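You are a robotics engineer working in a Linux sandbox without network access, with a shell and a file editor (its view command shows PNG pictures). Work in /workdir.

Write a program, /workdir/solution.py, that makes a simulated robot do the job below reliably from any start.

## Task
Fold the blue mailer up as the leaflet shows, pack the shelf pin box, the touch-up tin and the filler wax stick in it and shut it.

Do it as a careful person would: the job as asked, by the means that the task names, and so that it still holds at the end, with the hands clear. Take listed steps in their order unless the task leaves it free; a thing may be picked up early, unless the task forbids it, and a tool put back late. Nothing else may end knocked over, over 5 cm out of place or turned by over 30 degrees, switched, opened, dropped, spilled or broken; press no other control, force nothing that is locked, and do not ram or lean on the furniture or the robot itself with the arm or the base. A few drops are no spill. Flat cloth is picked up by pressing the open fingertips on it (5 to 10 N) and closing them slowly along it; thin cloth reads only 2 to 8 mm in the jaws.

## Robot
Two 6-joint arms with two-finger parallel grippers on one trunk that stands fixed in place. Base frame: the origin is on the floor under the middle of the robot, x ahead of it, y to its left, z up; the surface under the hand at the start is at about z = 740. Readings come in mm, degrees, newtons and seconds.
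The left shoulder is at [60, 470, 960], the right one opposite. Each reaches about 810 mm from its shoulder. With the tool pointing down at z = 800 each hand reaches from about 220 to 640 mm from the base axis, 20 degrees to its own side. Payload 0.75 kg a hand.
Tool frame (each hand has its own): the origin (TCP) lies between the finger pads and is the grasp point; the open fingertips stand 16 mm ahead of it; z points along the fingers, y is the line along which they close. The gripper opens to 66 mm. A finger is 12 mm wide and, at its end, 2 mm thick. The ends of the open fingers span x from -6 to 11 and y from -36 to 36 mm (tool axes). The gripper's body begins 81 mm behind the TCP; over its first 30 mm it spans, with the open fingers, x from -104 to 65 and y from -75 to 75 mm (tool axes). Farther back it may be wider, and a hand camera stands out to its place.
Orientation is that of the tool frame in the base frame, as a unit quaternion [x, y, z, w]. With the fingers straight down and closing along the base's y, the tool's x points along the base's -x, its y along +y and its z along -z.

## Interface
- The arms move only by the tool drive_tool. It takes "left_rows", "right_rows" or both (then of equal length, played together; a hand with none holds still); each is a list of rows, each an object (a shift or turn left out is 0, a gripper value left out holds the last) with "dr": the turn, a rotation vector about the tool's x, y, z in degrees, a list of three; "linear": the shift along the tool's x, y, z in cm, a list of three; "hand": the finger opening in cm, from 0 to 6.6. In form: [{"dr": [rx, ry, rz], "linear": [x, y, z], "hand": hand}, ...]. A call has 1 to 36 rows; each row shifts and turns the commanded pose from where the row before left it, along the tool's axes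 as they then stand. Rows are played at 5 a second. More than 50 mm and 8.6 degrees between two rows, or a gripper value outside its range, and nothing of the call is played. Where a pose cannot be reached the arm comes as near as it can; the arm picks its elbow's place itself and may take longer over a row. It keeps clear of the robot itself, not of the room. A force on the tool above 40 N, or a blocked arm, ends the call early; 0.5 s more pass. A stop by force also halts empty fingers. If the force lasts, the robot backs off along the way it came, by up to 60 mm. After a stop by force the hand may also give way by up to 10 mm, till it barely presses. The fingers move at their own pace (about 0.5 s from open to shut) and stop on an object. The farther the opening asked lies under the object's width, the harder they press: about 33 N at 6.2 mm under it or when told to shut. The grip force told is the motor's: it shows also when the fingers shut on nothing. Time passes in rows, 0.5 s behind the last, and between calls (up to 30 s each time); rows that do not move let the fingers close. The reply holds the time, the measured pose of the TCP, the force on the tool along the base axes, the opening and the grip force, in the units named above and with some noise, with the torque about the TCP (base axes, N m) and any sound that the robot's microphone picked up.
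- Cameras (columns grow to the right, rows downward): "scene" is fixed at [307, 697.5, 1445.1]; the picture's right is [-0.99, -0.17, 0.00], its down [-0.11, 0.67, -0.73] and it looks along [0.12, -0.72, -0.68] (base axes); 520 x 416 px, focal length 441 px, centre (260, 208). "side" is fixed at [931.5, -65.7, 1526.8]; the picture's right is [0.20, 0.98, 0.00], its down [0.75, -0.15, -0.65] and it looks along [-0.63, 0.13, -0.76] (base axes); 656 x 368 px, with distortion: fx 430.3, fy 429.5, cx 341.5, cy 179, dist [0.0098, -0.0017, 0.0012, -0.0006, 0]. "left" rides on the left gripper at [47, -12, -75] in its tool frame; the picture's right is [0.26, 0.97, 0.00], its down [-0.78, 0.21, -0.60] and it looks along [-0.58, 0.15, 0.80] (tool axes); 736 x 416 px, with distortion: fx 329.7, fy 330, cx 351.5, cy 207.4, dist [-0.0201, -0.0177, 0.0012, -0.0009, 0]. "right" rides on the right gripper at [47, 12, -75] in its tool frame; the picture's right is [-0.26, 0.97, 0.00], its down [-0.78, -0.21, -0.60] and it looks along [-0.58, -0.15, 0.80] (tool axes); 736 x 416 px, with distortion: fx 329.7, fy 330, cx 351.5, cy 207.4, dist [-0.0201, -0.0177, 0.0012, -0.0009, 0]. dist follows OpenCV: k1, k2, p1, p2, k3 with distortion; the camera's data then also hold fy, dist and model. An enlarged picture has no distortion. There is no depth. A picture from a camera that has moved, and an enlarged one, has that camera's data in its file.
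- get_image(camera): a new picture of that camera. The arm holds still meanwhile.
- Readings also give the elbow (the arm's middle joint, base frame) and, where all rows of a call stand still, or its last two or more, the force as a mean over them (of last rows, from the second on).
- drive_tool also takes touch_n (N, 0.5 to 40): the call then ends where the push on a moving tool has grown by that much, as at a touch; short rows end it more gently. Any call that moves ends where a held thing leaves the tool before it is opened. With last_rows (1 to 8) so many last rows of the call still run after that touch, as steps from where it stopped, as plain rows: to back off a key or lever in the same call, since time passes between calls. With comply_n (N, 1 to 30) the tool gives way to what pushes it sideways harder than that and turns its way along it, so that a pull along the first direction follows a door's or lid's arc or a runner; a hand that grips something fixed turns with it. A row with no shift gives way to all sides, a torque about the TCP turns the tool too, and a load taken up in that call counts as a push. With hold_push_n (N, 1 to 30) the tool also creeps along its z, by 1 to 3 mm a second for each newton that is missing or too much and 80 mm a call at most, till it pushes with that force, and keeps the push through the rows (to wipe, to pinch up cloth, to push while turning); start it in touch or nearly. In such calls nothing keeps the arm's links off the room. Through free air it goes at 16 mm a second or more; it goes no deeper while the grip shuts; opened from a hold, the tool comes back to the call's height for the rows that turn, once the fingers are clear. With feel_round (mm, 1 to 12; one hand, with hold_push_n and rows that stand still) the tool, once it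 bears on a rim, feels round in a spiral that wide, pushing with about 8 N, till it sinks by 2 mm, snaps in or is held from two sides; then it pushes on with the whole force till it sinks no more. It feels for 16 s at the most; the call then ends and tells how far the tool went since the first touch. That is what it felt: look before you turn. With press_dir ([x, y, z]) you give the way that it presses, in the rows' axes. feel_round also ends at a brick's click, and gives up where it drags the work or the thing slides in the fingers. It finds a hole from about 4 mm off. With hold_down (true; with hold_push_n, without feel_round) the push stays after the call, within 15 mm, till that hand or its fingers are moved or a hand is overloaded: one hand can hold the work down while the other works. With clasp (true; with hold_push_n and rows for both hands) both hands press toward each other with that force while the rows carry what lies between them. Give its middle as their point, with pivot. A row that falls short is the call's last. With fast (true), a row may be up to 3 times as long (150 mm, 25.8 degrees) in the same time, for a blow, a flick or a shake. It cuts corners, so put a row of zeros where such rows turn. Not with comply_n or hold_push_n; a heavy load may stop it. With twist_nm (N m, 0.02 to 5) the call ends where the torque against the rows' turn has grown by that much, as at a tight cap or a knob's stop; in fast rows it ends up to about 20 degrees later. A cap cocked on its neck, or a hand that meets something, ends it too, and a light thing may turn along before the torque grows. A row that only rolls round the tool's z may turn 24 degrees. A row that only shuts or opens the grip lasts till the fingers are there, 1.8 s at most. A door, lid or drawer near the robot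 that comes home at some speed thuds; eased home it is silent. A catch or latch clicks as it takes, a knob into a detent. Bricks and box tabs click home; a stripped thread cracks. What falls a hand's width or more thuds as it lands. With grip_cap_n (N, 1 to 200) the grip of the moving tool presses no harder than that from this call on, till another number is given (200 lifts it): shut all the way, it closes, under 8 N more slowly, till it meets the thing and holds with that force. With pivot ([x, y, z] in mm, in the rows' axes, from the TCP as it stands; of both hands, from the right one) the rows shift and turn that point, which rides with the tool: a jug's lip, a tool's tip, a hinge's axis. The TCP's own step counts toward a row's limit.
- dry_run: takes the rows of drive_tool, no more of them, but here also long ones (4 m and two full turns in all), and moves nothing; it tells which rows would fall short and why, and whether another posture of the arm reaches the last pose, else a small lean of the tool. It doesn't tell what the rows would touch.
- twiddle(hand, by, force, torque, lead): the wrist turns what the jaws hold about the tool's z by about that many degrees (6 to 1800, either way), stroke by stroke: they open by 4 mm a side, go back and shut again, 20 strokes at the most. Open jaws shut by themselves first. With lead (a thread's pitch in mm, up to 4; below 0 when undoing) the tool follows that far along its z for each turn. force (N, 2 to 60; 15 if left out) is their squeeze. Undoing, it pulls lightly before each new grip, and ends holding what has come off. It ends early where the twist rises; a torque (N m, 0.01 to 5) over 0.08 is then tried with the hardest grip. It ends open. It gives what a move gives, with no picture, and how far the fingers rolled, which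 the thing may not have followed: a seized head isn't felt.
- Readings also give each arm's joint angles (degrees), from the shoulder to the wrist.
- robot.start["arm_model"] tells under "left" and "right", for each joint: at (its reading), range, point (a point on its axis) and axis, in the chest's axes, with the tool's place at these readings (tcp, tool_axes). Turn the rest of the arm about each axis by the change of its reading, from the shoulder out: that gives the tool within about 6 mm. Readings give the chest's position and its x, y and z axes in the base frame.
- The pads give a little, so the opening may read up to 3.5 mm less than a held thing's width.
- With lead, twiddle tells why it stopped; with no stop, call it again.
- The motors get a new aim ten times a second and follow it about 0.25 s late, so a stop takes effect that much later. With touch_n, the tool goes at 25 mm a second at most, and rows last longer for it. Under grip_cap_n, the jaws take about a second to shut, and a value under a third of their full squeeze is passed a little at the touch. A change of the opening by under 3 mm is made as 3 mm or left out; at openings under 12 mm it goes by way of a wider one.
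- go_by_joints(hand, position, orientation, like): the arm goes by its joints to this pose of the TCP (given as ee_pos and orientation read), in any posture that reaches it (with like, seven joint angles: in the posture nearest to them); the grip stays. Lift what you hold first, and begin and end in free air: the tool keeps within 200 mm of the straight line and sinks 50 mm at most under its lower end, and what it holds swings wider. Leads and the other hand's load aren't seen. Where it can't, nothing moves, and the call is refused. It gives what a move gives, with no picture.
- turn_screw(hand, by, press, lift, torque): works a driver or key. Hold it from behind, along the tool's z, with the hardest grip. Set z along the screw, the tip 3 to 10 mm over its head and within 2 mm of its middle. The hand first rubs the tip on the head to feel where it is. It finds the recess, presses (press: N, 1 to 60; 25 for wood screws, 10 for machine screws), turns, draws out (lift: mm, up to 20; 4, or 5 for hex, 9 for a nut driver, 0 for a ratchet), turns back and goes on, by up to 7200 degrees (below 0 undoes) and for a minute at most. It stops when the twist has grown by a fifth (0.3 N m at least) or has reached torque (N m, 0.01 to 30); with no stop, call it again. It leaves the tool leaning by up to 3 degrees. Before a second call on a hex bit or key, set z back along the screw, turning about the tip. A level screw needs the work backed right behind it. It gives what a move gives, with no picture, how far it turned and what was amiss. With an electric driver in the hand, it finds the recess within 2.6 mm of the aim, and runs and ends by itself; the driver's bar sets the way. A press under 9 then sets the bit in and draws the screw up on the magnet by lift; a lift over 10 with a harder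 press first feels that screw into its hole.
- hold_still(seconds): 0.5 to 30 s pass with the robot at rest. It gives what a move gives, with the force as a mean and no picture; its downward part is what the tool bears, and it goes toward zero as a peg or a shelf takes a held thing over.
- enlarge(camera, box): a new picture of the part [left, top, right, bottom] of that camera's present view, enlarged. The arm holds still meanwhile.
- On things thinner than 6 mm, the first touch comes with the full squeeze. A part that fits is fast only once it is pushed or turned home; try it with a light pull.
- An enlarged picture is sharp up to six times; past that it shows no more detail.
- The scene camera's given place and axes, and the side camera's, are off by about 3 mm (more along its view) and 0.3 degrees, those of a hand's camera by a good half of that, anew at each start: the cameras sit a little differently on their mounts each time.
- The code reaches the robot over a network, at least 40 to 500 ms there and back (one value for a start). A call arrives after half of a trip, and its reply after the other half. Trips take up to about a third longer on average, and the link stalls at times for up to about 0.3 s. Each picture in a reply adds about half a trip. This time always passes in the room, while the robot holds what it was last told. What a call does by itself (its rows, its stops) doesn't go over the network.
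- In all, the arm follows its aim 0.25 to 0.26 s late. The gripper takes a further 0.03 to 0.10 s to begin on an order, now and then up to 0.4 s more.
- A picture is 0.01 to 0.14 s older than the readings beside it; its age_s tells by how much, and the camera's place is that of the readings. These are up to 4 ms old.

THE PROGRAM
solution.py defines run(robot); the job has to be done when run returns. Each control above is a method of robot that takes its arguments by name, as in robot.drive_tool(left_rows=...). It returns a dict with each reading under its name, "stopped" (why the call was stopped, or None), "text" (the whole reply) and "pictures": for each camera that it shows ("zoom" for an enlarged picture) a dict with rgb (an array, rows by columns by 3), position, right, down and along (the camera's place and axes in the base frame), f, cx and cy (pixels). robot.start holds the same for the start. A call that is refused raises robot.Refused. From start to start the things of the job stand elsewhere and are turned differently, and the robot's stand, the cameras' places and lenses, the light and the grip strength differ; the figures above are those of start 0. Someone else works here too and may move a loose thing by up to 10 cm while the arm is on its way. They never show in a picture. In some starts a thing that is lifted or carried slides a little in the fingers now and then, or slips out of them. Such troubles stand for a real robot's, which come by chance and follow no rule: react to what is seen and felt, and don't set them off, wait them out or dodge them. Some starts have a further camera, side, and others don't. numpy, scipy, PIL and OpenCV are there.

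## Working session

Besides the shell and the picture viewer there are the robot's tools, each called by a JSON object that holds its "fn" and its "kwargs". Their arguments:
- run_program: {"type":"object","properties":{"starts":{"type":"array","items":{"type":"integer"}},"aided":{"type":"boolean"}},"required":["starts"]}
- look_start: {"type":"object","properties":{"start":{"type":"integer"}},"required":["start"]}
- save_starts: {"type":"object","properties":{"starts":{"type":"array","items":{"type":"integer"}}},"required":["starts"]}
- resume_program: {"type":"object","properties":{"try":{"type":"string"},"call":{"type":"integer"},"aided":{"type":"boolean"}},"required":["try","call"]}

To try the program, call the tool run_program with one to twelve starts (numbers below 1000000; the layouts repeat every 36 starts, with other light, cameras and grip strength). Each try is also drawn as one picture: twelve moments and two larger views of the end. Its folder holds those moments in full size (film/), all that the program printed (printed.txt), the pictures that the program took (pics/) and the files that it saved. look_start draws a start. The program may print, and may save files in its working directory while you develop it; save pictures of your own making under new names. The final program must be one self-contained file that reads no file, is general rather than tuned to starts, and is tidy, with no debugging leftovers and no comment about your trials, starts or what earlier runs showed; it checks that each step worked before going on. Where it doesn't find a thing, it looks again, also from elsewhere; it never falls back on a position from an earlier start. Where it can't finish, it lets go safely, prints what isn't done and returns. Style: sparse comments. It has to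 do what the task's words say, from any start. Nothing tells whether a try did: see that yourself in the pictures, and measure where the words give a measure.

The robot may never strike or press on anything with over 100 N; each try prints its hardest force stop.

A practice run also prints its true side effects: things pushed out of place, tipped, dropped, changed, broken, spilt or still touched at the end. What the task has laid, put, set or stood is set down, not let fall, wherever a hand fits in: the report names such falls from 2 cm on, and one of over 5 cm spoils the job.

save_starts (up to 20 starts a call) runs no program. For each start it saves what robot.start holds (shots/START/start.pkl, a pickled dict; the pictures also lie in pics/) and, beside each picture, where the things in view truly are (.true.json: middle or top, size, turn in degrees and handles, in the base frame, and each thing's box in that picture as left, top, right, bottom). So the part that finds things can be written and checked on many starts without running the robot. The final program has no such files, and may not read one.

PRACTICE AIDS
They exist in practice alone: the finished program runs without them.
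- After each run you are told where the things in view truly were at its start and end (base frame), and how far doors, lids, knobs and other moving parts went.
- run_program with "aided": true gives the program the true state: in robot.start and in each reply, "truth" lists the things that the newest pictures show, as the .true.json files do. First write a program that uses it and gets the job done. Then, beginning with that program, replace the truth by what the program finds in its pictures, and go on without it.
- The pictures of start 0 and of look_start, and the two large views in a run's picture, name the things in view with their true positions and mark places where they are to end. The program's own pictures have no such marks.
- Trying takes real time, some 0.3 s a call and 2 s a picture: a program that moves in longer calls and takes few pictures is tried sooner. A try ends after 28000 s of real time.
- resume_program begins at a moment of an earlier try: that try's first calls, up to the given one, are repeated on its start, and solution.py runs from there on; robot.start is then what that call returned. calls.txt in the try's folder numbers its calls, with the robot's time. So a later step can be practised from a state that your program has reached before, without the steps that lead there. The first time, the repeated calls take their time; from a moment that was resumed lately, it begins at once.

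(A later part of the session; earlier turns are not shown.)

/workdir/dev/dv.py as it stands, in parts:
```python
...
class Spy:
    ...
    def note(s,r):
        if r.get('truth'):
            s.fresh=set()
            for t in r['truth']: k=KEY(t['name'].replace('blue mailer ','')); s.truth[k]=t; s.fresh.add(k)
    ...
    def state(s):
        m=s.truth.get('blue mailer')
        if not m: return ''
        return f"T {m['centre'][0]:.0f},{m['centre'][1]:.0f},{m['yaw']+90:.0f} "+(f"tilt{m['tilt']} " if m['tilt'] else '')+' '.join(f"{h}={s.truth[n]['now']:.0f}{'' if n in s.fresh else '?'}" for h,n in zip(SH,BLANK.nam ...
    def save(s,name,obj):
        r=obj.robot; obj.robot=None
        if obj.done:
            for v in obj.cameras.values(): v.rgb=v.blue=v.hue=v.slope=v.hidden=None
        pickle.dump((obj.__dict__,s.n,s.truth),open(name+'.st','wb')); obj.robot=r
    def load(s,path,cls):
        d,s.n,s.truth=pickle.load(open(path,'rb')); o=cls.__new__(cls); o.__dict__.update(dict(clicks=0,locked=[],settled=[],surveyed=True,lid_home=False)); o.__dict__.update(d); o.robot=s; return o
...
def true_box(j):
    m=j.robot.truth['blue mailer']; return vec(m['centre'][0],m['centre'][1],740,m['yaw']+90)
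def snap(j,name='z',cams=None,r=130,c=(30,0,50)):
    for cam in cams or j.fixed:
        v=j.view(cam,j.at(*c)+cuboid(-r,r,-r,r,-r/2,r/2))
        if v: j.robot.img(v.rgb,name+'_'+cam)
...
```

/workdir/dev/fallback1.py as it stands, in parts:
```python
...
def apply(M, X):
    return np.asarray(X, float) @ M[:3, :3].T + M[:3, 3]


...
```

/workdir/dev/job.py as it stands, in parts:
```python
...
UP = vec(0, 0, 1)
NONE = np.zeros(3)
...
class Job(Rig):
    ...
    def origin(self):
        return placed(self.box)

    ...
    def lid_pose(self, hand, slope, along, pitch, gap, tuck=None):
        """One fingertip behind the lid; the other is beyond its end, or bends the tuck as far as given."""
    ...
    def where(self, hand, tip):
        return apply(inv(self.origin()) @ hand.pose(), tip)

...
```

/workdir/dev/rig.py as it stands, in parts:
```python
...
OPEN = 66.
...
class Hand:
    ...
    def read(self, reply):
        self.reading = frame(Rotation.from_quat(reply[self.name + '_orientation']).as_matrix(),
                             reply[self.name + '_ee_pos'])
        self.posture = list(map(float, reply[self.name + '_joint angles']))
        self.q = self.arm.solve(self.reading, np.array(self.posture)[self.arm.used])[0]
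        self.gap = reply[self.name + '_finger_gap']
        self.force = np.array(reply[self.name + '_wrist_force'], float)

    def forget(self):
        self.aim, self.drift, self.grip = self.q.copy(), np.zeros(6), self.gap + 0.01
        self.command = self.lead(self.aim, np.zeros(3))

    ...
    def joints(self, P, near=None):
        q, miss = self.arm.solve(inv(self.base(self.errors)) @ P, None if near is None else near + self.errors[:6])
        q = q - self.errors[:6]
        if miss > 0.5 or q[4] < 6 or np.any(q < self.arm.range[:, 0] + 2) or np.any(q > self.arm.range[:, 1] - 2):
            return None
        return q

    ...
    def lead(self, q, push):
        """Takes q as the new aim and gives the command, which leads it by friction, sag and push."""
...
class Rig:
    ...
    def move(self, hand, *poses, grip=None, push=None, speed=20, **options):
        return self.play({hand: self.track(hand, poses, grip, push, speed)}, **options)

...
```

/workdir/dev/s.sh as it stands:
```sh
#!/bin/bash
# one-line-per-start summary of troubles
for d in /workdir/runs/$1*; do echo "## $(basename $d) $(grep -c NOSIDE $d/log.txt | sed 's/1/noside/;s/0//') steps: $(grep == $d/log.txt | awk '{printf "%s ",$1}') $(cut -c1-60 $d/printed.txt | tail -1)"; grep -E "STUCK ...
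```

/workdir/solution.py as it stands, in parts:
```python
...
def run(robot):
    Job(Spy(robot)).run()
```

{"fn": "run_program", "kwargs": {"starts": [54,57], "aided": true}}

```text
start 54: the program ran to its end; ended at 1509 s after 604 calls; force stops 0; side effects: none; picture: runs/077_start54/film.png
truly, at the start (base frame, mm): blue mailer middle [325.0, 136.0, 741.0], turned -69.0 degrees; shelf pin box middle [388.0, 353.0, 749.0], turned -87.0 degrees; blue mailer inside top [328.0, 138.0, 743.0], turned -69.0 degrees; touch-up tin middle [495.0, 415.0, 749.0], turned -110.0 degrees; filler wax stick middle [468.0, -152.0, 748.0], turned -37.0 degrees; blue mailer right front ear middle [287.0, 0.0, 741.0], turned to -0.0 degrees (shut 90.0, open 0.0); blue mailer right outer wall middle [369.0, 20.0, 741.0], turned to -0.0 degrees (shut 90.0, open 0.0); blue mailer left inner wall middle [256.0, 315.0, 741.0], turned to 0.0 degrees (shut 90.0, open 0.0); blue mailer left back ear middle [362.0, 272.0, 741.0], turned to 0.0 degrees (shut 90.0, open 0.0); blue mailer right wall top middle [381.0, -11.0, 741.0], turned to 0.0 degrees (shut 90.0, open 0.0); blue mailer left wall top middle [268.0, 284.0, 741.0], turned to 0.0 degrees (shut 90.0, open 0.0); blue mailer front wall middle [246.0, 106.0, 741.0], turned to 0.0 degrees (shut 90.0, open 0.0); blue mailer left outer wall middle [280.0, 252.0, 741.0], turned to -0.0 degrees (shut 90.0, open 0.0); blue mailer right inner wall middle [393.0, -42.0, 741.0], turned to 0.0 degrees (shut 90.0, open 0.0); blue mailer left lid wing middle [444.0, 294.0, 741.0], turned to 0.0 degrees (shut 90.0, open 0.0); blue mailer right back ear middle [443.0, 60.0, 741.0], turned to 0.0 degrees (shut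 90.0, open 0.0)
truly, at the end (base frame, mm): blue mailer middle [346.0, 6.0, 741.0], turned -89.0 degrees; shelf pin box middle [349.0, 44.0, 752.0], turned -179.0 degrees; blue mailer inside top [350.0, 7.0, 743.0], turned -89.0 degrees; touch-up tin middle [347.0, -42.0, 752.0], turned 169.0 degrees; filler wax stick middle [348.0, 2.0, 751.0], turned 1.0 degrees; blue mailer left wall top middle [344.0, 97.0, 803.0], turned to 90.2 degrees (shut 90.0, open 0.0); blue mailer right wall top middle [347.0, -84.0, 802.0], turned to 92.9 degrees (shut 90.0, open 0.0); blue mailer left front ear middle [313.0, 96.0, 771.0], turned to 89.5 degrees (shut 90.0, open 0.0); blue mailer left outer wall middle [344.0, 100.0, 772.0], turned to 89.5 degrees (shut 90.0, open 0.0); blue mailer left lid wing middle [345.0, 87.0, 778.0], turned to 93.7 degrees (shut 90.0, open 0.0); blue mailer left inner wall middle [344.0, 93.0, 773.0], turned to 89.2 degrees (shut 90.0, open 0.0); blue mailer right front ear middle [317.0, -84.0, 771.0], turned to 89.8 degrees (shut 90.0, open 0.0); blue mailer right outer wall middle [347.0, -87.0, 772.0], turned to 89.6 degrees (shut 90.0, open 0.0); blue mailer right lid wing middle [348.0, -74.0, 778.0], turned to 92.6 degrees (shut 90.0, open 0.0); blue mailer left back ear middle [374.0, 97.0, 770.0], turned to 89.5 degrees (shut 90.0, open 0.0); blue mailer right inner wall middle [347.0, -80.0, 772.0], turned to 86.4 degrees (shut 90.0, open 0.0)
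truly, parts that move: blue mailer right front ear turns from 90 (shut) to 0 (open) degrees: -0 at the start, -68 to 161.9 on the way, 89.8 at the end; blue mailer right outer wall turns from 90 (shut) to 0 (open) degrees: -0 at the start, -0 to 90.6 on the way, 89.6 at the end; blue mailer left inner wall turns from 90 (shut) to 0 (open) degrees: 0 at the start, 0 to 109.6 on the way, 89.2 at the end; blue mailer left back ear turns from 90 (shut) to 0 (open) degrees: 0 at the start, -69.2 to 158.5 on the way, 89.5 at the end; blue mailer right wall top turns from 90 (shut) to 0 (open) degrees: 0 at the start, -1.5 to 98.8 on the way, 92.9 at the end; blue mailer left wall top turns from 90 (shut) to 0 (open) degrees: 0 at the start, -0.1 to 98.9 on the way, 90.2 at the end; blue mailer front wall turns from 90 (shut) to 0 (open) degrees: 0 at the start, 0 to 156.1 on the way, 89.2 at the end; blue mailer left outer wall turns from 90 (shut) to 0 (open) degrees: -0 at the start, -1.1 to 90.5 on the way, 89.5 at the end

start 57: the program ran to its end; ended at 1831 s after 705 calls; force stops 0; side effects: none; picture: runs/077_start57/film.png
truly, at the start (base frame, mm): blue mailer middle [329.0, 127.0, 741.0], turned -74.0 degrees; shelf pin box middle [405.0, 415.0, 749.0], turned -48.0 degrees; blue mailer inside top [333.0, 128.0, 743.0], turned -74.0 degrees; touch-up tin middle [520.0, 374.0, 749.0], turned -111.0 degrees; filler wax stick middle [638.0, -158.0, 748.0], turned -25.0 degrees; blue mailer right front ear middle [281.0, -6.0, 741.0], turned to -0.0 degrees (shut 90.0, open 0.0); blue mailer right outer wall middle [364.0, 8.0, 741.0], turned to -0.0 degrees (shut 90.0, open 0.0); blue mailer right wall top middle [374.0, -24.0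, 741.0], turned to 0.0 degrees (shut 90.0, open 0.0); blue mailer front wall middle [248.0, 103.0, 741.0], turned to 0.0 degrees (shut 90.0, open 0.0); blue mailer right inner wall middle [383.0, -56.0, 741.0], turned to 0.0 degrees (shut 90.0, open 0.0); blue mailer right back ear middle [441.0, 41.0, 741.0], turned to 0.0 degrees (shut 90.0, open 0.0); blue mailer back wall middle [410.0, 151.0, 741.0], turned to -0.0 degrees (shut 90.0, open 0.0); blue mailer left front ear middle [217.0, 212.0, 741.0], turned to -0.0 degrees (shut 90.0, open 0.0); blue mailer right lid wing middle [519.0, 74.0, 741.0], turned to 0.0 degrees (shut 90.0, open 0.0); blue mailer left outer wall middle [294.0, 246.0, 741.0], turned to -0.0 degrees (shut 90.0, open 0.0); blue mailer left lid wing middle [460.0, 275.0, 741.0], turned to 0.0 degrees (shut 90.0, open 0.0)
truly, at the end (base frame, mm): blue mailer middle [357.0, 2.0, 741.0], turned -90.0 degrees; shelf pin box middle [357.0, 37.0, 752.0], turned 179.0 degrees; blue mailer inside top [361.0, 2.0, 743.0], turned -90.0 degrees; touch-up tin middle [354.0, -46.0, 752.0], turned 170.0 degrees; filler wax stick middle [638.0, -158.0, 748.0], turned -25.0 degrees; blue mailer right lid wing middle [441.0, -80.0, 851.0], turned to 91.6 degrees (shut 90.0, open 0.0); blue mailer left lid wing middle [442.0, 82.0, 851.0], turned to 94.6 degrees (shut 90.0, open 0.0); blue mailer right wall top middle [356.0, -88.0, 802.0], turned to 92.9 degrees (shut 90.0, open 0.0); blue mailer left wall top middle [357.0, 92.0, 803.0], turned to 89.8 degrees (shut 90.0, open 0.0); blue mailer right front ear middle [326.0, -88.0, 771.0], turned to 89.5 degrees (shut 90.0, open 0.0); blue mailer right outer wall middle [356.0, -92.0, 772.0], turned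 to 89.6 degrees (shut 90.0, open 0.0); blue mailer right inner wall middle [356.0, -84.0, 772.0], turned to 86.4 degrees (shut 90.0, open 0.0); blue mailer left front ear middle [327.0, 92.0, 771.0], turned to 89.5 degrees (shut 90.0, open 0.0); blue mailer left outer wall middle [357.0, 96.0, 772.0], turned to 89.5 degrees (shut 90.0, open 0.0); blue mailer left inner wall middle [357.0, 88.0, 773.0], turned to 89.5 degrees (shut 90.0, open 0.0); blue mailer right back ear middle [386.0, -88.0, 771.0], turned to 89.5 degrees (shut 90.0, open 0.0)
truly, parts that move: blue mailer right front ear turns from 90 (shut) to 0 (open) degrees: -0 at the start, -60 to 172 on the way, 89.5 at the end; blue mailer right outer wall turns from 90 (shut) to 0 (open) degrees: -0 at the start, -0 to 90.4 on the way, 89.6 at the end; blue mailer right wall top turns from 90 (shut) to 0 (open) degrees: 0 at the start, -0.8 to 99 on the way, 92.9 at the end; blue mailer front wall turns from 90 (shut) to 0 (open) degrees: 0 at the start, 0 to 155.5 on the way, 90.2 at the end; blue mailer right inner wall turns from 90 (shut) to 0 (open) degrees: 0 at the start, 0 to 109.4 on the way, 86.4 at the end; blue mailer right back ear turns from 90 (shut) to 0 (open) degrees: 0 at the start, -36.3 to 148.5 on the way, 89.5 at the end; blue mailer back wall turns from 90 (shut) to 0 (open) degrees: -0 at the start, -0 to 159.1 on the way, 90.1 at the end; blue mailer left front ear turns from 90 (shut) to 0 (open) degrees: -0 at the start, -60 to 166.8 on the way, 89.5 at the end
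Not done: packing the filler wax stick, checking that the things lie clear of the flaps, shutting the lid
```

```bash
cd /workdir; bash dev/s.sh 077; grep -E " lid 1| shut " runs/077_start54/log.txt | sed -E 's/ (rt|ri|lt|li|front|back|rfe|lfe|lbe|rbe)=[-0-9]+//g'; grep LOOK runs/077_start54/log.txt | tail -4 | cut -c1-150; echo; sed -n '/== packing the filler/,$p' runs/077_start57/log.txt | cut -c1-150 | head -70
```

```text
## 077_start54  steps: 0 56 111 156 212 267 322 393 439 457 483 509 530 551 573 581  
## 077_start57  steps: 0 57 75 159 232 297 383 454 523 541 567 593 614 635  Not done: packing the filler wax stick, checking that the th
304 STUCK right hand out of reach, approached as far as the arm can
321 STUCK right hand out of reach, approached as far as the arm can
338 STUCK right hand out of reach, approached as far as the arm can
650 STUCK the filler wax stick has been moved
662 STUCK the filler wax stick has been moved
674 STUCK the filler wax stick has been moved
686 STUCK the filler wax stick has been moved
698 STUCK the filler wax stick has been moved
192 lid 1.8 [ 8.  -2.  -2.5] T 361,6,2 lid=-98 lw=7
588 lid 100.0 64.0 [ 8.  -6.4  0. ] 0 T 354,5,0 lid=8 tuck=58 lw=94 rw=93
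589 lid 136 64.0 [ 2.3 -2.4  3. ] 0 T 354,5,0 lid=45 tuck=58 lw=94 rw=93
590 lid 137 44.1 [ 6.2 -5.6  0. ] 0 T 354,5,0 lid=44 tuck=58 lw=94 rw=93
591 lid 143 42.0 [-2.8  0.   4.4] 0 T 354,5,0 lid=54 tuck=121 lw=94 rw=93
592 lid 158 55.3 [ 1.9 -1.6  7.1] 0 T 354,5,0 lid=62 tuck=117 lw=94 rw=93
593 lid 166 66.1 [ 2.1 -0.4 -1.9] 0 T 354,5,0 lid=67 tuck=105 lw=94 rw=93
595 lid 173 66.1 [-3.4  5.8  3.1] 0 T 347,5,1 lid=79 tuck=99 lw=94 rw=93
597 shut [-22.6  21.4  60.6] [ 0.   1.1 13.5] T 346,6,1 lw=94 rw=93
528 LOOK v45 [356.    5.4   0.2] 0.80  err [2.  0.4 0.2] 
549 LOOK v50 [355.5   5.5   0.1] 0.81  err [1.5 0.5 0.1] 
571 LOOK v55 [355.4   5.6   0.1] 0.81  err [1.4 0.6 0.1] 
604 LOOK v60 [347.1   7.6   1.1] 0.76 lid=88 tuck=87 lw=70 rw=75 err [1.1 1.6 0.1] !lw:94 !rw:93 !ri:86

635 == packing the filler wax stick
645 LOOK v50 [358.    2.5  -0.4] 0.77  err [ 1.   0.5 -0.4] !ri:86
647 see i51 fille right 0.76 [ 641. -159.  156.] err [ 3. -1.] 1
650 see i52 fille right 0.39 [ 651. -166.   48.] err [13. -8.] 73
650 STUCK the filler wax stick has been moved
657 LOOK v53 [358.    2.2  -0.4] 0.78  err [ 1.   0.2 -0.4] !ri:86
659 see i54 fille right 0.75 [ 641. -159.  156.] err [ 3. -1.] 1
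662 see i55 fille right 0.39 [ 647. -170.   48.] err [  9. -12.] 73
662 STUCK the filler wax stick has been moved
669 LOOK v56 [358.1   2.3  -0.4] 0.78  err [ 1.1  0.3 -0.4] !ri:86
671 see i57 fille right 0.74 [ 642. -159.  156.] err [ 4. -1.] 1
674 see i58 fille right 0.33 [ 646. -174.   45.] err [  8. -16.] 70
674 STUCK the filler wax stick has been moved
681 LOOK v59 [358.    2.4  -0.4] 0.78  err [ 1.   0.4 -0.4] !ri:86
683 see i60 fille right 0.76 [ 641. -159.  156.] err [ 3. -1.] 1
686 see i61 fille right 0.39 [ 656. -160.   48.] err [18. -2.] 73
686 STUCK the filler wax stick has been moved
693 LOOK v62 [358.    2.3  -0.4] 0.78  err [ 1.   0.3 -0.4] !ri:86
695 see i63 fille right 0.76 [ 641. -159.  156.] err [ 3. -1.] 1
698 see i64 fille right 0.4 [ 650. -165.   48.] err [12. -7.] 73
698 STUCK the filler wax stick has been moved
705 LOOK v65 [357.9   2.3  -0.4] 0.78  err [ 0.9  0.3 -0.4] !ri:86
```

```bash
cd /workdir && cat dev/iv.py; sed -n '/== folding in the left ears/,/== locking the left/p' runs/077_start57/log.txt | cut -c1-210 | head -50
```

```text
import sys,glob; sys.path.insert(0,'/workdir/dev')
from dv import *
fs=sorted(f for p in sys.argv[1].split(',') for f in glob.glob('/workdir/runs/'+p)); cols=int(sys.argv[2]); w=int(sys.argv[3]); ims=[]
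for f in fs:
    d=pickle.load(open(f,'rb'))
    for v in d['views']:
        im=v['rgb'].copy(); e=cv2.morphologyEx(v['hidden'],cv2.MORPH_GRADIENT,np.ones((2,2),np.uint8))>0; im[e]=(255,255,0)
        im=cv2.resize(im,(w,int(w*im.shape[0]/im.shape[1])),interpolation=cv2.INTER_AREA); cv2.putText(im,f.split('runs/')[1][:-4],(3,12),0,0.4,(255,255,0)); ims.append(im)
h=max(i.shape[0] for i in ims); W=np.zeros((h*((len(ims)+cols-1)//cols),cols*w,3),np.uint8)
for k,i in enumerate(ims): W[k//cols*h:k//cols*h+i.shape[0],k%cols*w:k%cols*w+w]=i
Image.fromarray(W).save('/tmp/a.png'); print(len(ims),W.shape)
232 == folding in the left ears
238 ear [-37.1  62.6  23.4] [-3.4  2.7  3.3] T 366,0,-4 front=78 back=88 lfe=166 lbe=-36 rfe=-31 rbe=-36
239 held [-37.6  61.   23.5] [-1.   2.2  1.7] T 366,0,-4 front=78 back=88 lfe=167 lbe=-36 rfe=-31 rbe=-36
243 ear [37.7 61.9 27.9] [-4.   3.6  2.5] T 366,0,-4 front=78 back=84 lfe=100 lbe=-37 lw=19 rfe=-31 rbe=-36
244 held [38.5 60.5 27.1] [-0.7  1.   2.2] T 366,0,-4 front=78 back=84 lfe=100 lbe=-37 lw=19 rfe=-31 rbe=-36
252 LOOK v19 [365.9   0.7  -4.7] 0.88 front=79 back=84 lfe=100 lbe=-37 err [ 0.9 -0.3  0.3] 
267 LOOK v20 [366.9   1.   -3.7] 0.87  err [1.9 0.  0.3] 
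282 LOOK v21 [366.1  -0.1  -3.4] 0.87  err [ 1.1 -0.1 -0.4] 
288 ear [42.8 59.3 25.8] [-4.4  3.6  3.5] T 365,0,-3 front=78 back=80 lid=-51 lfe=100 lbe=159 lw=19 rfe=-31 rbe=-36
289 held [43.1 58.3 24.5] [-1.3  0.9  2.5] T 365,0,-3 front=78 back=80 lid=-51 lfe=100 lbe=160 lw=19 rfe=-31 rbe=-36
297 LOOK v22 [365.9  -0.   -3.4] 0.90 front=79 back=80 lbe=97 err [ 0.9  1.  -0.4] 
297 == folding in the right ears
302 NOTE drive_tool None {'right hand out of reach, approached as far as the arm can': "row 8 (row 8: the arm would meet the robot's body; short by 4.0 mm and 0.0 degrees)"}
304 STUCK right hand out of reach, approached as far as the arm can
314 LOOK v23 [365.5   4.4  -3.1] 0.90 front=78 back=80 rfe=-29 rbe=-37 err [ 1.5  0.4 -0.1] 
319 NOTE drive_tool None {'right hand out of reach, approached as far as the arm can': "row 7 (row 7: the arm would meet the robot's body; short by 6.0 mm and 0.0 degrees)"}
321 STUCK right hand out of reach, approached as far as the arm can
331 LOOK v24 [364.7   8.1  -3.3] 0.89 front=78 back=80 rfe=-29 rbe=-37 err [ 1.7  0.1 -0.3] 
336 NOTE drive_tool None {'right hand out of reach, approached as far as the arm can': "row 6 (row 6: the arm would meet the robot's body; short by 7.0 mm and 0.0 degrees)"}
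338 STUCK right hand out of reach, approached as far as the arm can
348 LOOK v25 [364.   11.6  -3.5] 0.90 front=78 back=79 rfe=-29 rbe=-36 err [ 1.   0.6 -0.5] 
363 LOOK v26 [361.5   3.1  -1.1] 0.90  err [ 1.5  0.1 -0.1] 
369 ear [-49.9 -59.7  21.2] [-4.2 -4.5  3.7] T 361,4,-1 front=76 back=80 lfe=96 lbe=96 rfe=172 rbe=-35
370 held [-50.1 -57.2  21.5] [-0.9 -1.7  2.2] T 361,4,-1 front=75 back=80 lfe=96 lbe=96 rfe=172 rbe=-35
374 ear [ 40.  -62.6  24.9] [-4.4 -5.9  4.3] T 361,4,-1 front=75 back=74 lfe=96 lbe=96 rfe=103 rbe=144
375 held [ 41.6 -60.5  24.3] [-1.5 -2.8  3. ] T 361,4,-1 front=75 back=74 lid=-52 lfe=96 lbe=96 rfe=103 rbe=148
383 LOOK v27 [362.4   4.1  -0.7] 0.89 front=75 back=74 rfe=103 rbe=88 err [1.4 0.1 0.3] 
383 == locking the left side wall
```

```bash
cd /workdir && python3 - <<'E'
import pickle, numpy as np
from PIL import Image
ims=[pickle.load(open(f'runs/077_start57/i0{k}.pkl','rb'))['views'][0]['rgb'] for k in (51,52)]
Image.fromarray(np.hstack(ims)).save('/tmp/a.png')
E
ls runs/076_start54/pics/*.png | xargs -n1 basename | tail -48 | tr '\n' ' '; echo;  ls runs/076_start57/pics/*.png | xargs -n1 basename | tail -48 | tr '\n' ' '
```

```text
584_left.png 586_left.png 589_left.png 594_left.png 600_zoom.png 601_zoom.png 602_zoom.png 603_zoom.png 605_left.png 608_right.png 611_right.png 617_right.png 623_zoom.png 624_zoom.png 625_zoom.png 626_zoom.png 628_right.png 631_left.png 633_left.png 636_right.png 657_zoom.png 658_zoom.png 659_zoom.png 660_zoom.png 680_zoom.png 681_zoom.png 682_zoom.png 683_zoom.png 702_zoom.png 703_zoom.png 704_zoom.png 705_zoom.png 725_zoom.png 726_zoom.png 727_zoom.png 728_zoom.png 748_zoom.png 749_zoom.png 750_zoom.png 751_zoom.png 771_zoom.png 772_zoom.png 773_zoom.png 774_zoom.png 793_zoom.png 794_zoom.png 795_zoom.png 796_zoom.png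 
576_left.png 578_left.png 581_left.png 586_left.png 593_zoom.png 594_zoom.png 595_zoom.png 596_zoom.png 598_left.png 601_right.png 604_right.png 609_right.png 615_zoom.png 616_zoom.png 617_zoom.png 618_zoom.png 620_right.png 623_left.png 625_left.png 629_right.png 649_zoom.png 650_zoom.png 651_zoom.png 652_zoom.png 672_zoom.png 673_zoom.png 674_zoom.png 675_zoom.png 695_zoom.png 696_zoom.png 697_zoom.png 698_zoom.png 718_zoom.png 719_zoom.png 720_zoom.png 721_zoom.png 741_zoom.png 742_zoom.png 743_zoom.png 744_zoom.png 763_zoom.png 764_zoom.png 765_zoom.png 766_zoom.png 786_zoom.png 787_zoom.png 788_zoom.png 789_zoom.png 
```

View /tmp/a.png

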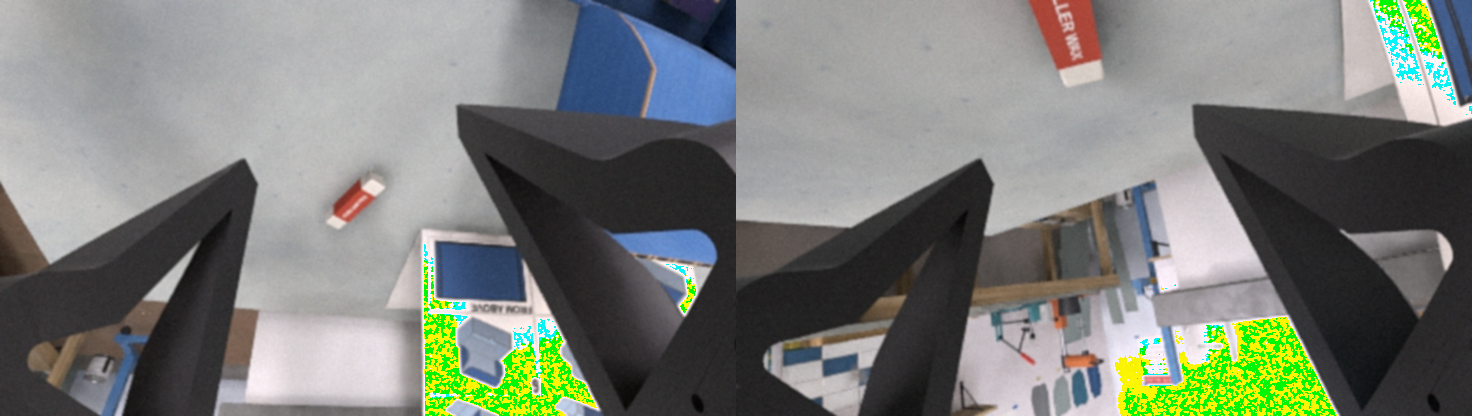

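```bash
cd /workdir && python3 - <<'E'
import cv2, numpy as np
def row(run, ks, w=390):
    ims=[cv2.imread(f'runs/{run}/pics/{k}_zoom.png') for k in ks]
    out=[]
    for k,i in zip(ks,ims):
        s=min(w/i.shape[1],330/i.shape[0]); i=cv2.resize(i,None,fx=s,fy=s,interpolation=cv2.INTER_AREA)
        c=np.zeros((330,w,3),np.uint8); c[:i.shape[0],:i.shape[1]]=i; cv2.putText(c,f'{run[-2:]} {k}',(3,14),0,0.5,(0,255,255)); out.append(c)
    return np.hstack(out)
cv2.imwrite('/tmp/a.png',np.vstack([row('076_start54',[623,624,625,626]),row('076_start54',[657,658,659,660]),row('076_start57',[615,616,617,618]),row('076_start57',[649,650,651,652])]))
E
```

```text
(no output)
```

View /tmp/a.png

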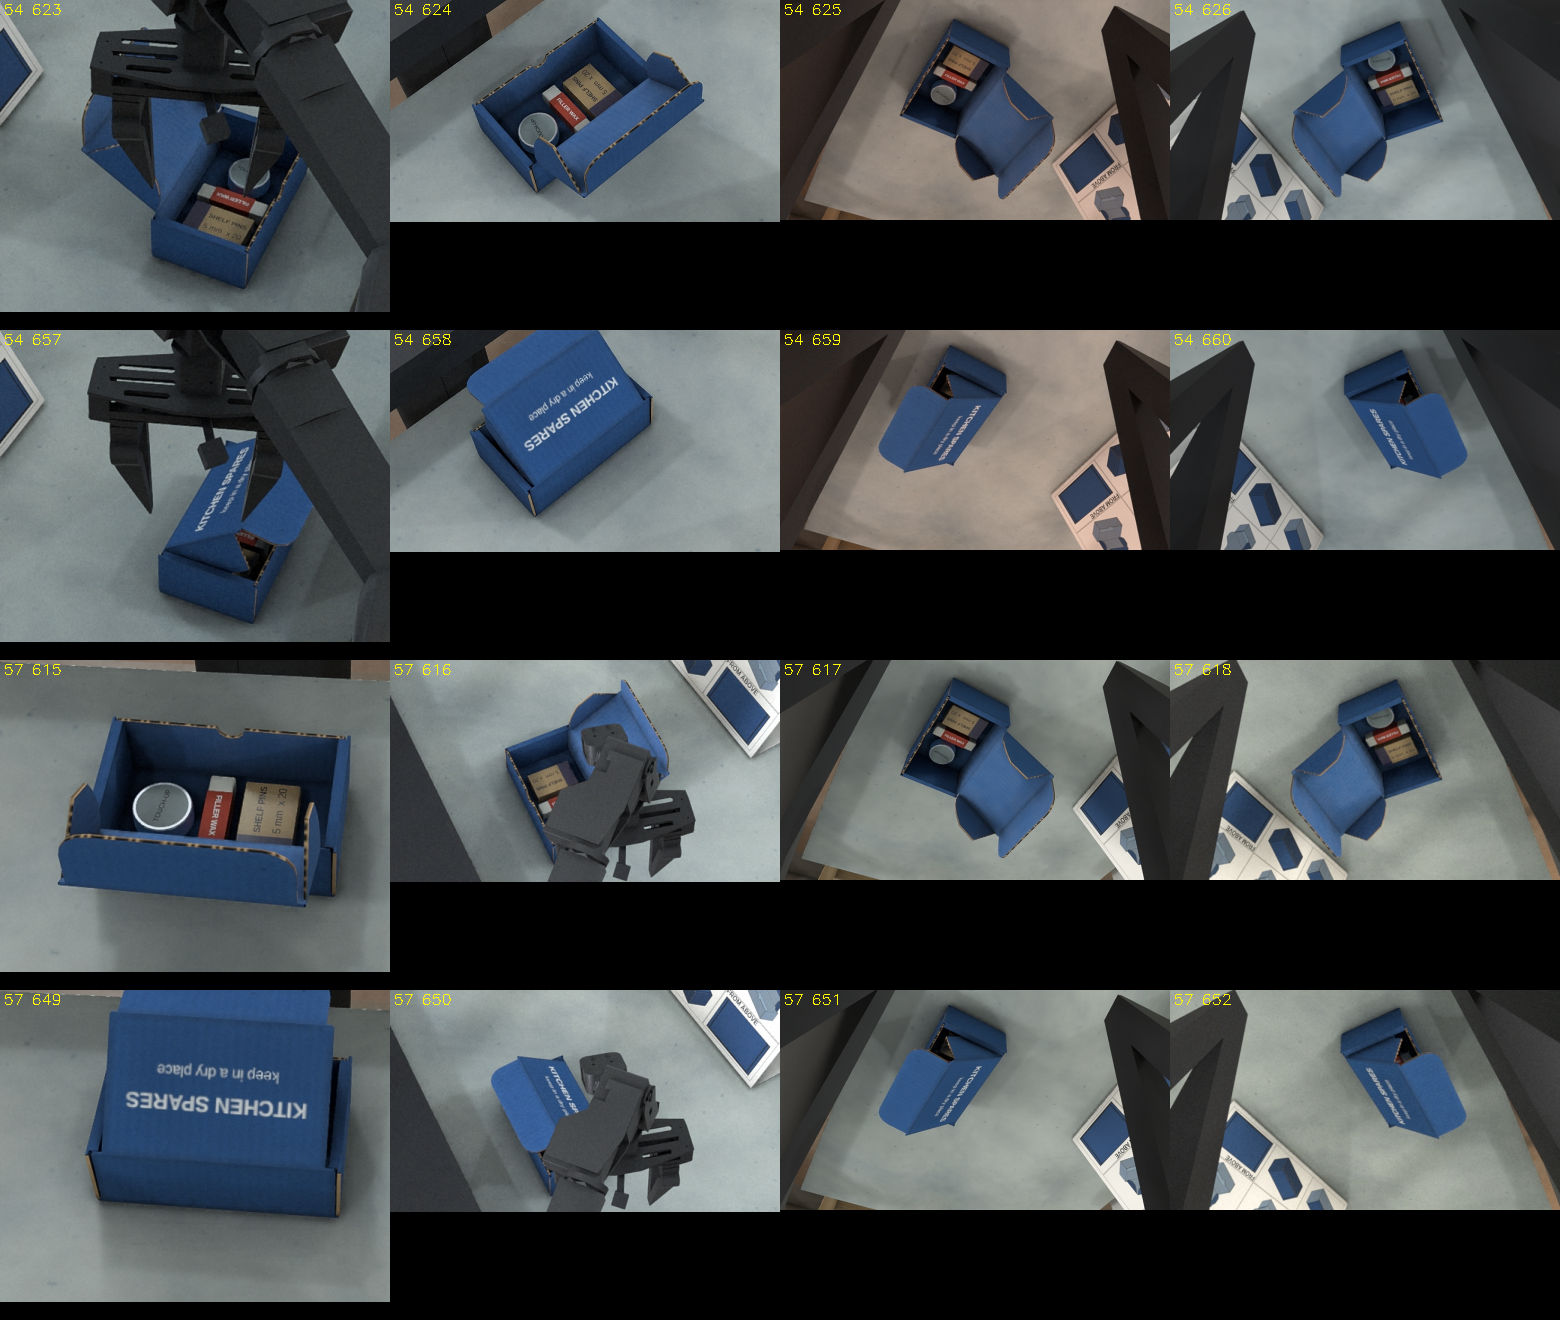

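```bash
cd /workdir && ls runs/077_start54/*.st runs/077_start57/*.st | tail -50 | xargs -n1 basename | tr '\n' ' '; cat > solution.py <<'E'
import sys; sys.path.insert(0,'/workdir/dev')
from dv import *
from job import *
def run(robot):
    spy=Spy(robot); j=spy.load('/workdir/runs/077_start54/s581.st',Job)
    spy.truth={}; spy.note(robot.start)
    r=robot.hold_still(seconds=0.5); spy.note(r)
    for h in j.hands.values(): h.read(r)
    j.box=true_box(j)
    h=j.left
    print(spy.state(), h.gap, h.force)
    print('back tip',j.where(h,(8,h.gap/2,16)),'front tip',j.where(h,(8,-h.gap/2,16)),'holder',j.where(j.right,(2,4.5,16)))
    for st in ((143, 58, 12, 0, 126),(158, 46, 13, 0, 117)):
        P,g=j.lid_pose(h,*st); print(st,g,apply(inv(j.origin())@P,[(8,g/2,16),(8,-g/2,16)]))
    snap(j,r=100)
E
```

```text
s267.st s287.st s322.st s344.st s393.st s439.st s457.st s483.st s509.st s528.st s530.st s549.st s551.st s56.st s571.st s573.st s581.st s604.st s0.st s116.st s127.st s138.st s159.st s176.st s193.st s232.st s252.st s297.st s314.st s331.st s348.st s383.st s405.st s454.st s474.st s523.st s541.st s567.st s57.st s593.st s612.st s614.st s633.st s635.st s657.st s669.st s681.st s693.st s705.st s75.st 
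```

{"fn": "resume_program", "kwargs": {"try": "076_start54", "call": 590, "aided": true}}

```text
start 54: the program ran to its end; ended at 1434 s after 3 calls; force stops 0; side effects: sp box lid is still touched; sp box flap is still touched; sp box right side is still touched; picture: runs/078_start54/film.png
truly, at the start (base frame, mm): blue mailer middle [325.0, 136.0, 741.0], turned -69.0 degrees; shelf pin box middle [388.0, 353.0, 749.0], turned -87.0 degrees; blue mailer inside top [328.0, 138.0, 743.0], turned -69.0 degrees; touch-up tin middle [495.0, 415.0, 749.0], turned -110.0 degrees; filler wax stick middle [468.0, -152.0, 748.0], turned -37.0 degrees; blue mailer right front ear middle [287.0, 0.0, 741.0], turned to -0.0 degrees (shut 90.0, open 0.0); blue mailer right outer wall middle [369.0, 20.0, 741.0], turned to -0.0 degrees (shut 90.0, open 0.0); blue mailer left inner wall middle [256.0, 315.0, 741.0], turned to 0.0 degrees (shut 90.0, open 0.0); blue mailer left back ear middle [362.0, 272.0, 741.0], turned to 0.0 degrees (shut 90.0, open 0.0); blue mailer right wall top middle [381.0, -11.0, 741.0], turned to 0.0 degrees (shut 90.0, open 0.0); blue mailer left wall top middle [268.0, 284.0, 741.0], turned to 0.0 degrees (shut 90.0, open 0.0); blue mailer front wall middle [246.0, 106.0, 741.0], turned to 0.0 degrees (shut 90.0, open 0.0); blue mailer left outer wall middle [280.0, 252.0, 741.0], turned to -0.0 degrees (shut 90.0, open 0.0); blue mailer right inner wall middle [393.0, -42.0, 741.0], turned to 0.0 degrees (shut 90.0, open 0.0); blue mailer left lid wing middle [444.0, 294.0, 741.0], turned to 0.0 degrees (shut 90.0, open 0.0); blue mailer right back ear middle [443.0, 60.0, 741.0], turned to 0.0 degrees (shut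 90.0, open 0.0)
truly, at the end (base frame, mm): blue mailer middle [354.0, 3.0, 741.0], turned -93.0 degrees; shelf pin box middle [358.0, 40.0, 752.0], turned 177.0 degrees; blue mailer inside top [358.0, 3.0, 743.0], turned -93.0 degrees; touch-up tin middle [351.0, -44.0, 752.0], turned 165.0 degrees; filler wax stick middle [355.0, 0.0, 751.0], turned -3.0 degrees; blue mailer right wall top middle [350.0, -86.0, 802.0], turned to 93.6 degrees (shut 90.0, open 0.0); blue mailer right lid wing middle [348.0, -77.0, 817.0], turned to 94.5 degrees (shut 90.0, open 0.0); blue mailer tuck flap middle [321.0, 5.0, 839.0], turned to 120.1 degrees (shut 90.0, open 0.0); blue mailer lid middle [366.0, 3.0, 834.0], turned to 52.1 degrees (shut 90.0, open 0.0); blue mailer right outer wall middle [350.0, -90.0, 772.0], turned to 90.4 degrees (shut 90.0, open 0.0); blue mailer right inner wall middle [350.0, -82.0, 772.0], turned to 85.7 degrees (shut 90.0, open 0.0); blue mailer right front ear middle [320.0, -85.0, 770.0], turned to 91.1 degrees (shut 90.0, open 0.0); blue mailer right back ear middle [380.0, -87.0, 770.0], turned to 91.1 degrees (shut 90.0, open 0.0); blue mailer left lid wing middle [356.0, 84.0, 817.0], turned to 92.8 degrees (shut 90.0, open 0.0); blue mailer front wall middle [300.0, 6.0, 772.0], turned to 90.5 degrees (shut 90.0, open 0.0); blue mailer left wall top middle [358.0, 93.0, 803.0], turned to 90.0 degrees (shut 90.0, open 0.0)
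truly, parts that move: blue mailer right front ear turns from 90 (shut) to 0 (open) degrees: -0 at the start, -62.6 to 172 on the way, 91.1 at the end; blue mailer right outer wall turns from 90 (shut) to 0 (open) degrees: -0 at the start, -0 to 90.7 on the way, 90.4 at the end; blue mailer left inner wall turns from 90 (shut) to 0 (open) degrees: 0 at the start, -0.1 to 108.8 on the way, 89.3 at the end; blue mailer left back ear turns from 90 (shut) to 0 (open) degrees: 0 at the start, -69.8 to 158.6 on the way, 89.5 at the end; blue mailer right wall top turns from 90 (shut) to 0 (open) degrees: 0 at the start, -0.1 to 98.7 on the way, 93.6 at the end; blue mailer left wall top turns from 90 (shut) to 0 (open) degrees: 0 at the start, -0.1 to 98 on the way, 90 at the end; blue mailer front wall turns from 90 (shut) to 0 (open) degrees: 0 at the start, 0 to 156.1 on the way, 90.5 at the end; blue mailer left outer wall turns from 90 (shut) to 0 (open) degrees: -0 at the start, -0 to 90.4 on the way, 89.5 at the end
T 354,3,-3 lid=52 tuck=120 lw=93 rw=94 rt=94 ri=86 42.0 [-1.  -1.2  4.3]
back tip [  7.2  15.8 101.4] front tip [-33.9  15.9  92.7] holder [ -3.5 -87.   68.8]
(143, 58, 12, 0, 126) 41.91340250893309 [[  8.6  20.   98.4]
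 [-32.4  20.   89.7]]
(158, 46, 13, 0, 117) 55.66842741869478 [[ 11.9  20.   80.9]
 [-42.3  20.   68.4]]
```

```bash
cd /workdir
cat > dev/t590.py <<'E'
from dv import *
from job import *
def setup(robot):
    spy=Spy(robot); j=spy.load('/workdir/runs/077_start54/s581.st',Job)
    spy.truth={}; spy.note(robot.start)
    for h in j.hands.values(): h.read(robot.start)
    j.box=true_box(j); h=j.left
    for st in ((140,70,4,0,92),(143, 58, 12, 0, 126)):
        P,g=j.lid_pose(h,*st); h.command=h.lead(h.joints(P),NONE); h.grip=g
    r=j.right; r.forget(); r.command=r.lead(r.aim,-20*UP)
    def follow(*stages,force=0,**o):
        poses,gaps=zip(*[j.lid_pose(h,*s) for s in stages])
        j.move(h,*poses,grip=gaps,push=-force*UP,**o)
        want=apply(inv(j.origin())@poses[-1],(8,gaps[-1]/2,16))
        print(stages[-1],spy.state(),h.gap,h.force,'lag',j.where(h,(8,h.gap/2,16))-want,'front',j.where(h,(8,-h.gap/2,16))[[0,2]])
    return j,h,follow
E
cat > solution.py <<'E'
import sys; sys.path.insert(0,'/workdir/dev')
from t590 import *
def run(robot):
    j,h,follow=setup(robot)
    follow((148, 53, 13, 0, 125), (153, 49, 13, 0, 121), (158, 46, 13, 0, 117), speed=4)
    follow((160, 50, 12, OPEN), (166, 68, 5, OPEN), speed=4)
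E
```

```text
(no output)
```

{"fn": "resume_program", "kwargs": {"try": "076_start54", "call": 590, "aided": true}}

```text
start 54: the program ran to its end; ended at 1437 s after 2 calls; force stops 0; side effects: sp box lid is still touched; sp box right side is still touched; picture: runs/079_start54/film.png
truly, at the start (base frame, mm): blue mailer middle [325.0, 136.0, 741.0], turned -69.0 degrees; shelf pin box middle [388.0, 353.0, 749.0], turned -87.0 degrees; blue mailer inside top [328.0, 138.0, 743.0], turned -69.0 degrees; touch-up tin middle [495.0, 415.0, 749.0], turned -110.0 degrees; filler wax stick middle [468.0, -152.0, 748.0], turned -37.0 degrees; blue mailer right front ear middle [287.0, 0.0, 741.0], turned to -0.0 degrees (shut 90.0, open 0.0); blue mailer right outer wall middle [369.0, 20.0, 741.0], turned to -0.0 degrees (shut 90.0, open 0.0); blue mailer left inner wall middle [256.0, 315.0, 741.0], turned to 0.0 degrees (shut 90.0, open 0.0); blue mailer left back ear middle [362.0, 272.0, 741.0], turned to 0.0 degrees (shut 90.0, open 0.0); blue mailer right wall top middle [381.0, -11.0, 741.0], turned to 0.0 degrees (shut 90.0, open 0.0); blue mailer left wall top middle [268.0, 284.0, 741.0], turned to 0.0 degrees (shut 90.0, open 0.0); blue mailer front wall middle [246.0, 106.0, 741.0], turned to 0.0 degrees (shut 90.0, open 0.0); blue mailer left outer wall middle [280.0, 252.0, 741.0], turned to -0.0 degrees (shut 90.0, open 0.0); blue mailer right inner wall middle [393.0, -42.0, 741.0], turned to 0.0 degrees (shut 90.0, open 0.0); blue mailer left lid wing middle [444.0, 294.0, 741.0], turned to 0.0 degrees (shut 90.0, open 0.0); blue mailer right back ear middle [443.0, 60.0, 741.0], turned to 0.0 degrees (shut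 90.0, open 0.0)
truly, at the end (base frame, mm): blue mailer middle [354.0, 3.0, 741.0], turned -93.0 degrees; shelf pin box middle [358.0, 40.0, 752.0], turned 177.0 degrees; filler wax stick middle [355.0, 0.0, 751.0], turned -3.0 degrees; blue mailer right wall top middle [350.0, -86.0, 802.0], turned to 93.6 degrees (shut 90.0, open 0.0); blue mailer right lid wing middle [346.0, -77.0, 800.0], turned to 94.5 degrees (shut 90.0, open 0.0); blue mailer tuck flap middle [290.0, 6.0, 821.0], turned to 65.4 degrees (shut 90.0, open 0.0); blue mailer right outer wall middle [350.0, -90.0, 772.0], turned to 90.4 degrees (shut 90.0, open 0.0); blue mailer lid middle [358.0, 3.0, 821.0], turned to 67.8 degrees (shut 90.0, open 0.0); blue mailer front wall middle [300.0, 6.0, 772.0], turned to 90.5 degrees (shut 90.0, open 0.0); blue mailer left lid wing middle [353.0, 84.0, 800.0], turned to 92.8 degrees (shut 90.0, open 0.0); blue mailer left wall top middle [358.0, 93.0, 803.0], turned to 90.0 degrees (shut 90.0, open 0.0); blue mailer left outer wall middle [358.0, 97.0, 772.0], turned to 89.6 degrees (shut 90.0, open 0.0); blue mailer back wall middle [407.0, 1.0, 772.0], turned to 91.3 degrees (shut 90.0, open 0.0); mailer leaflet middle [759.0, 80.0, 873.0], turned -93.0 degrees
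truly, parts that move: blue mailer right front ear turns from 90 (shut) to 0 (open) degrees: -0 at the start, -0 to -0 on the way, -0 at the end; blue mailer right outer wall turns from 90 (shut) to 0 (open) degrees: -0 at the start, -0 to 90.4 on the way, 90.4 at the end; blue mailer left inner wall turns from 90 (shut) to 0 (open) degrees: 0 at the start, 0 to 89.3 on the way, 89.3 at the end; blue mailer left back ear turns from 90 (shut) to 0 (open) degrees: 0 at the start, 0 to 0 on the way, 0 at the end; blue mailer right wall top turns from 90 (shut) to 0 (open) degrees: 0 at the start, 0 to 93.6 on the way, 93.6 at the end; blue mailer left wall top turns from 90 (shut) to 0 (open) degrees: 0 at the start, 0 to 90 on the way, 90 at the end; blue mailer front wall turns from 90 (shut) to 0 (open) degrees: 0 at the start, 0 to 90.5 on the way, 90.5 at the end; blue mailer left outer wall turns from 90 (shut) to 0 (open) degrees: -0 at the start, -0 to 89.6 on the way, 89.6 at the end
(158, 46, 13, 0, 117) T 354,3,-3 lid=58 tuck=115 lw=93 rw=94 rt=94 56.0 [0.1 0.5 7.4] lag [ 1.8 -5.   8.2] front [-40.7  75.8]
(166, 68, 5, 66.0) T 354,3,-3 lid=68 tuck=65 lw=93 rw=94 rt=94 66.1 [ 1.7  0.2 -2.4] lag [ 5.4 -2.4  6.6] front [-71.9  80. ]
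```

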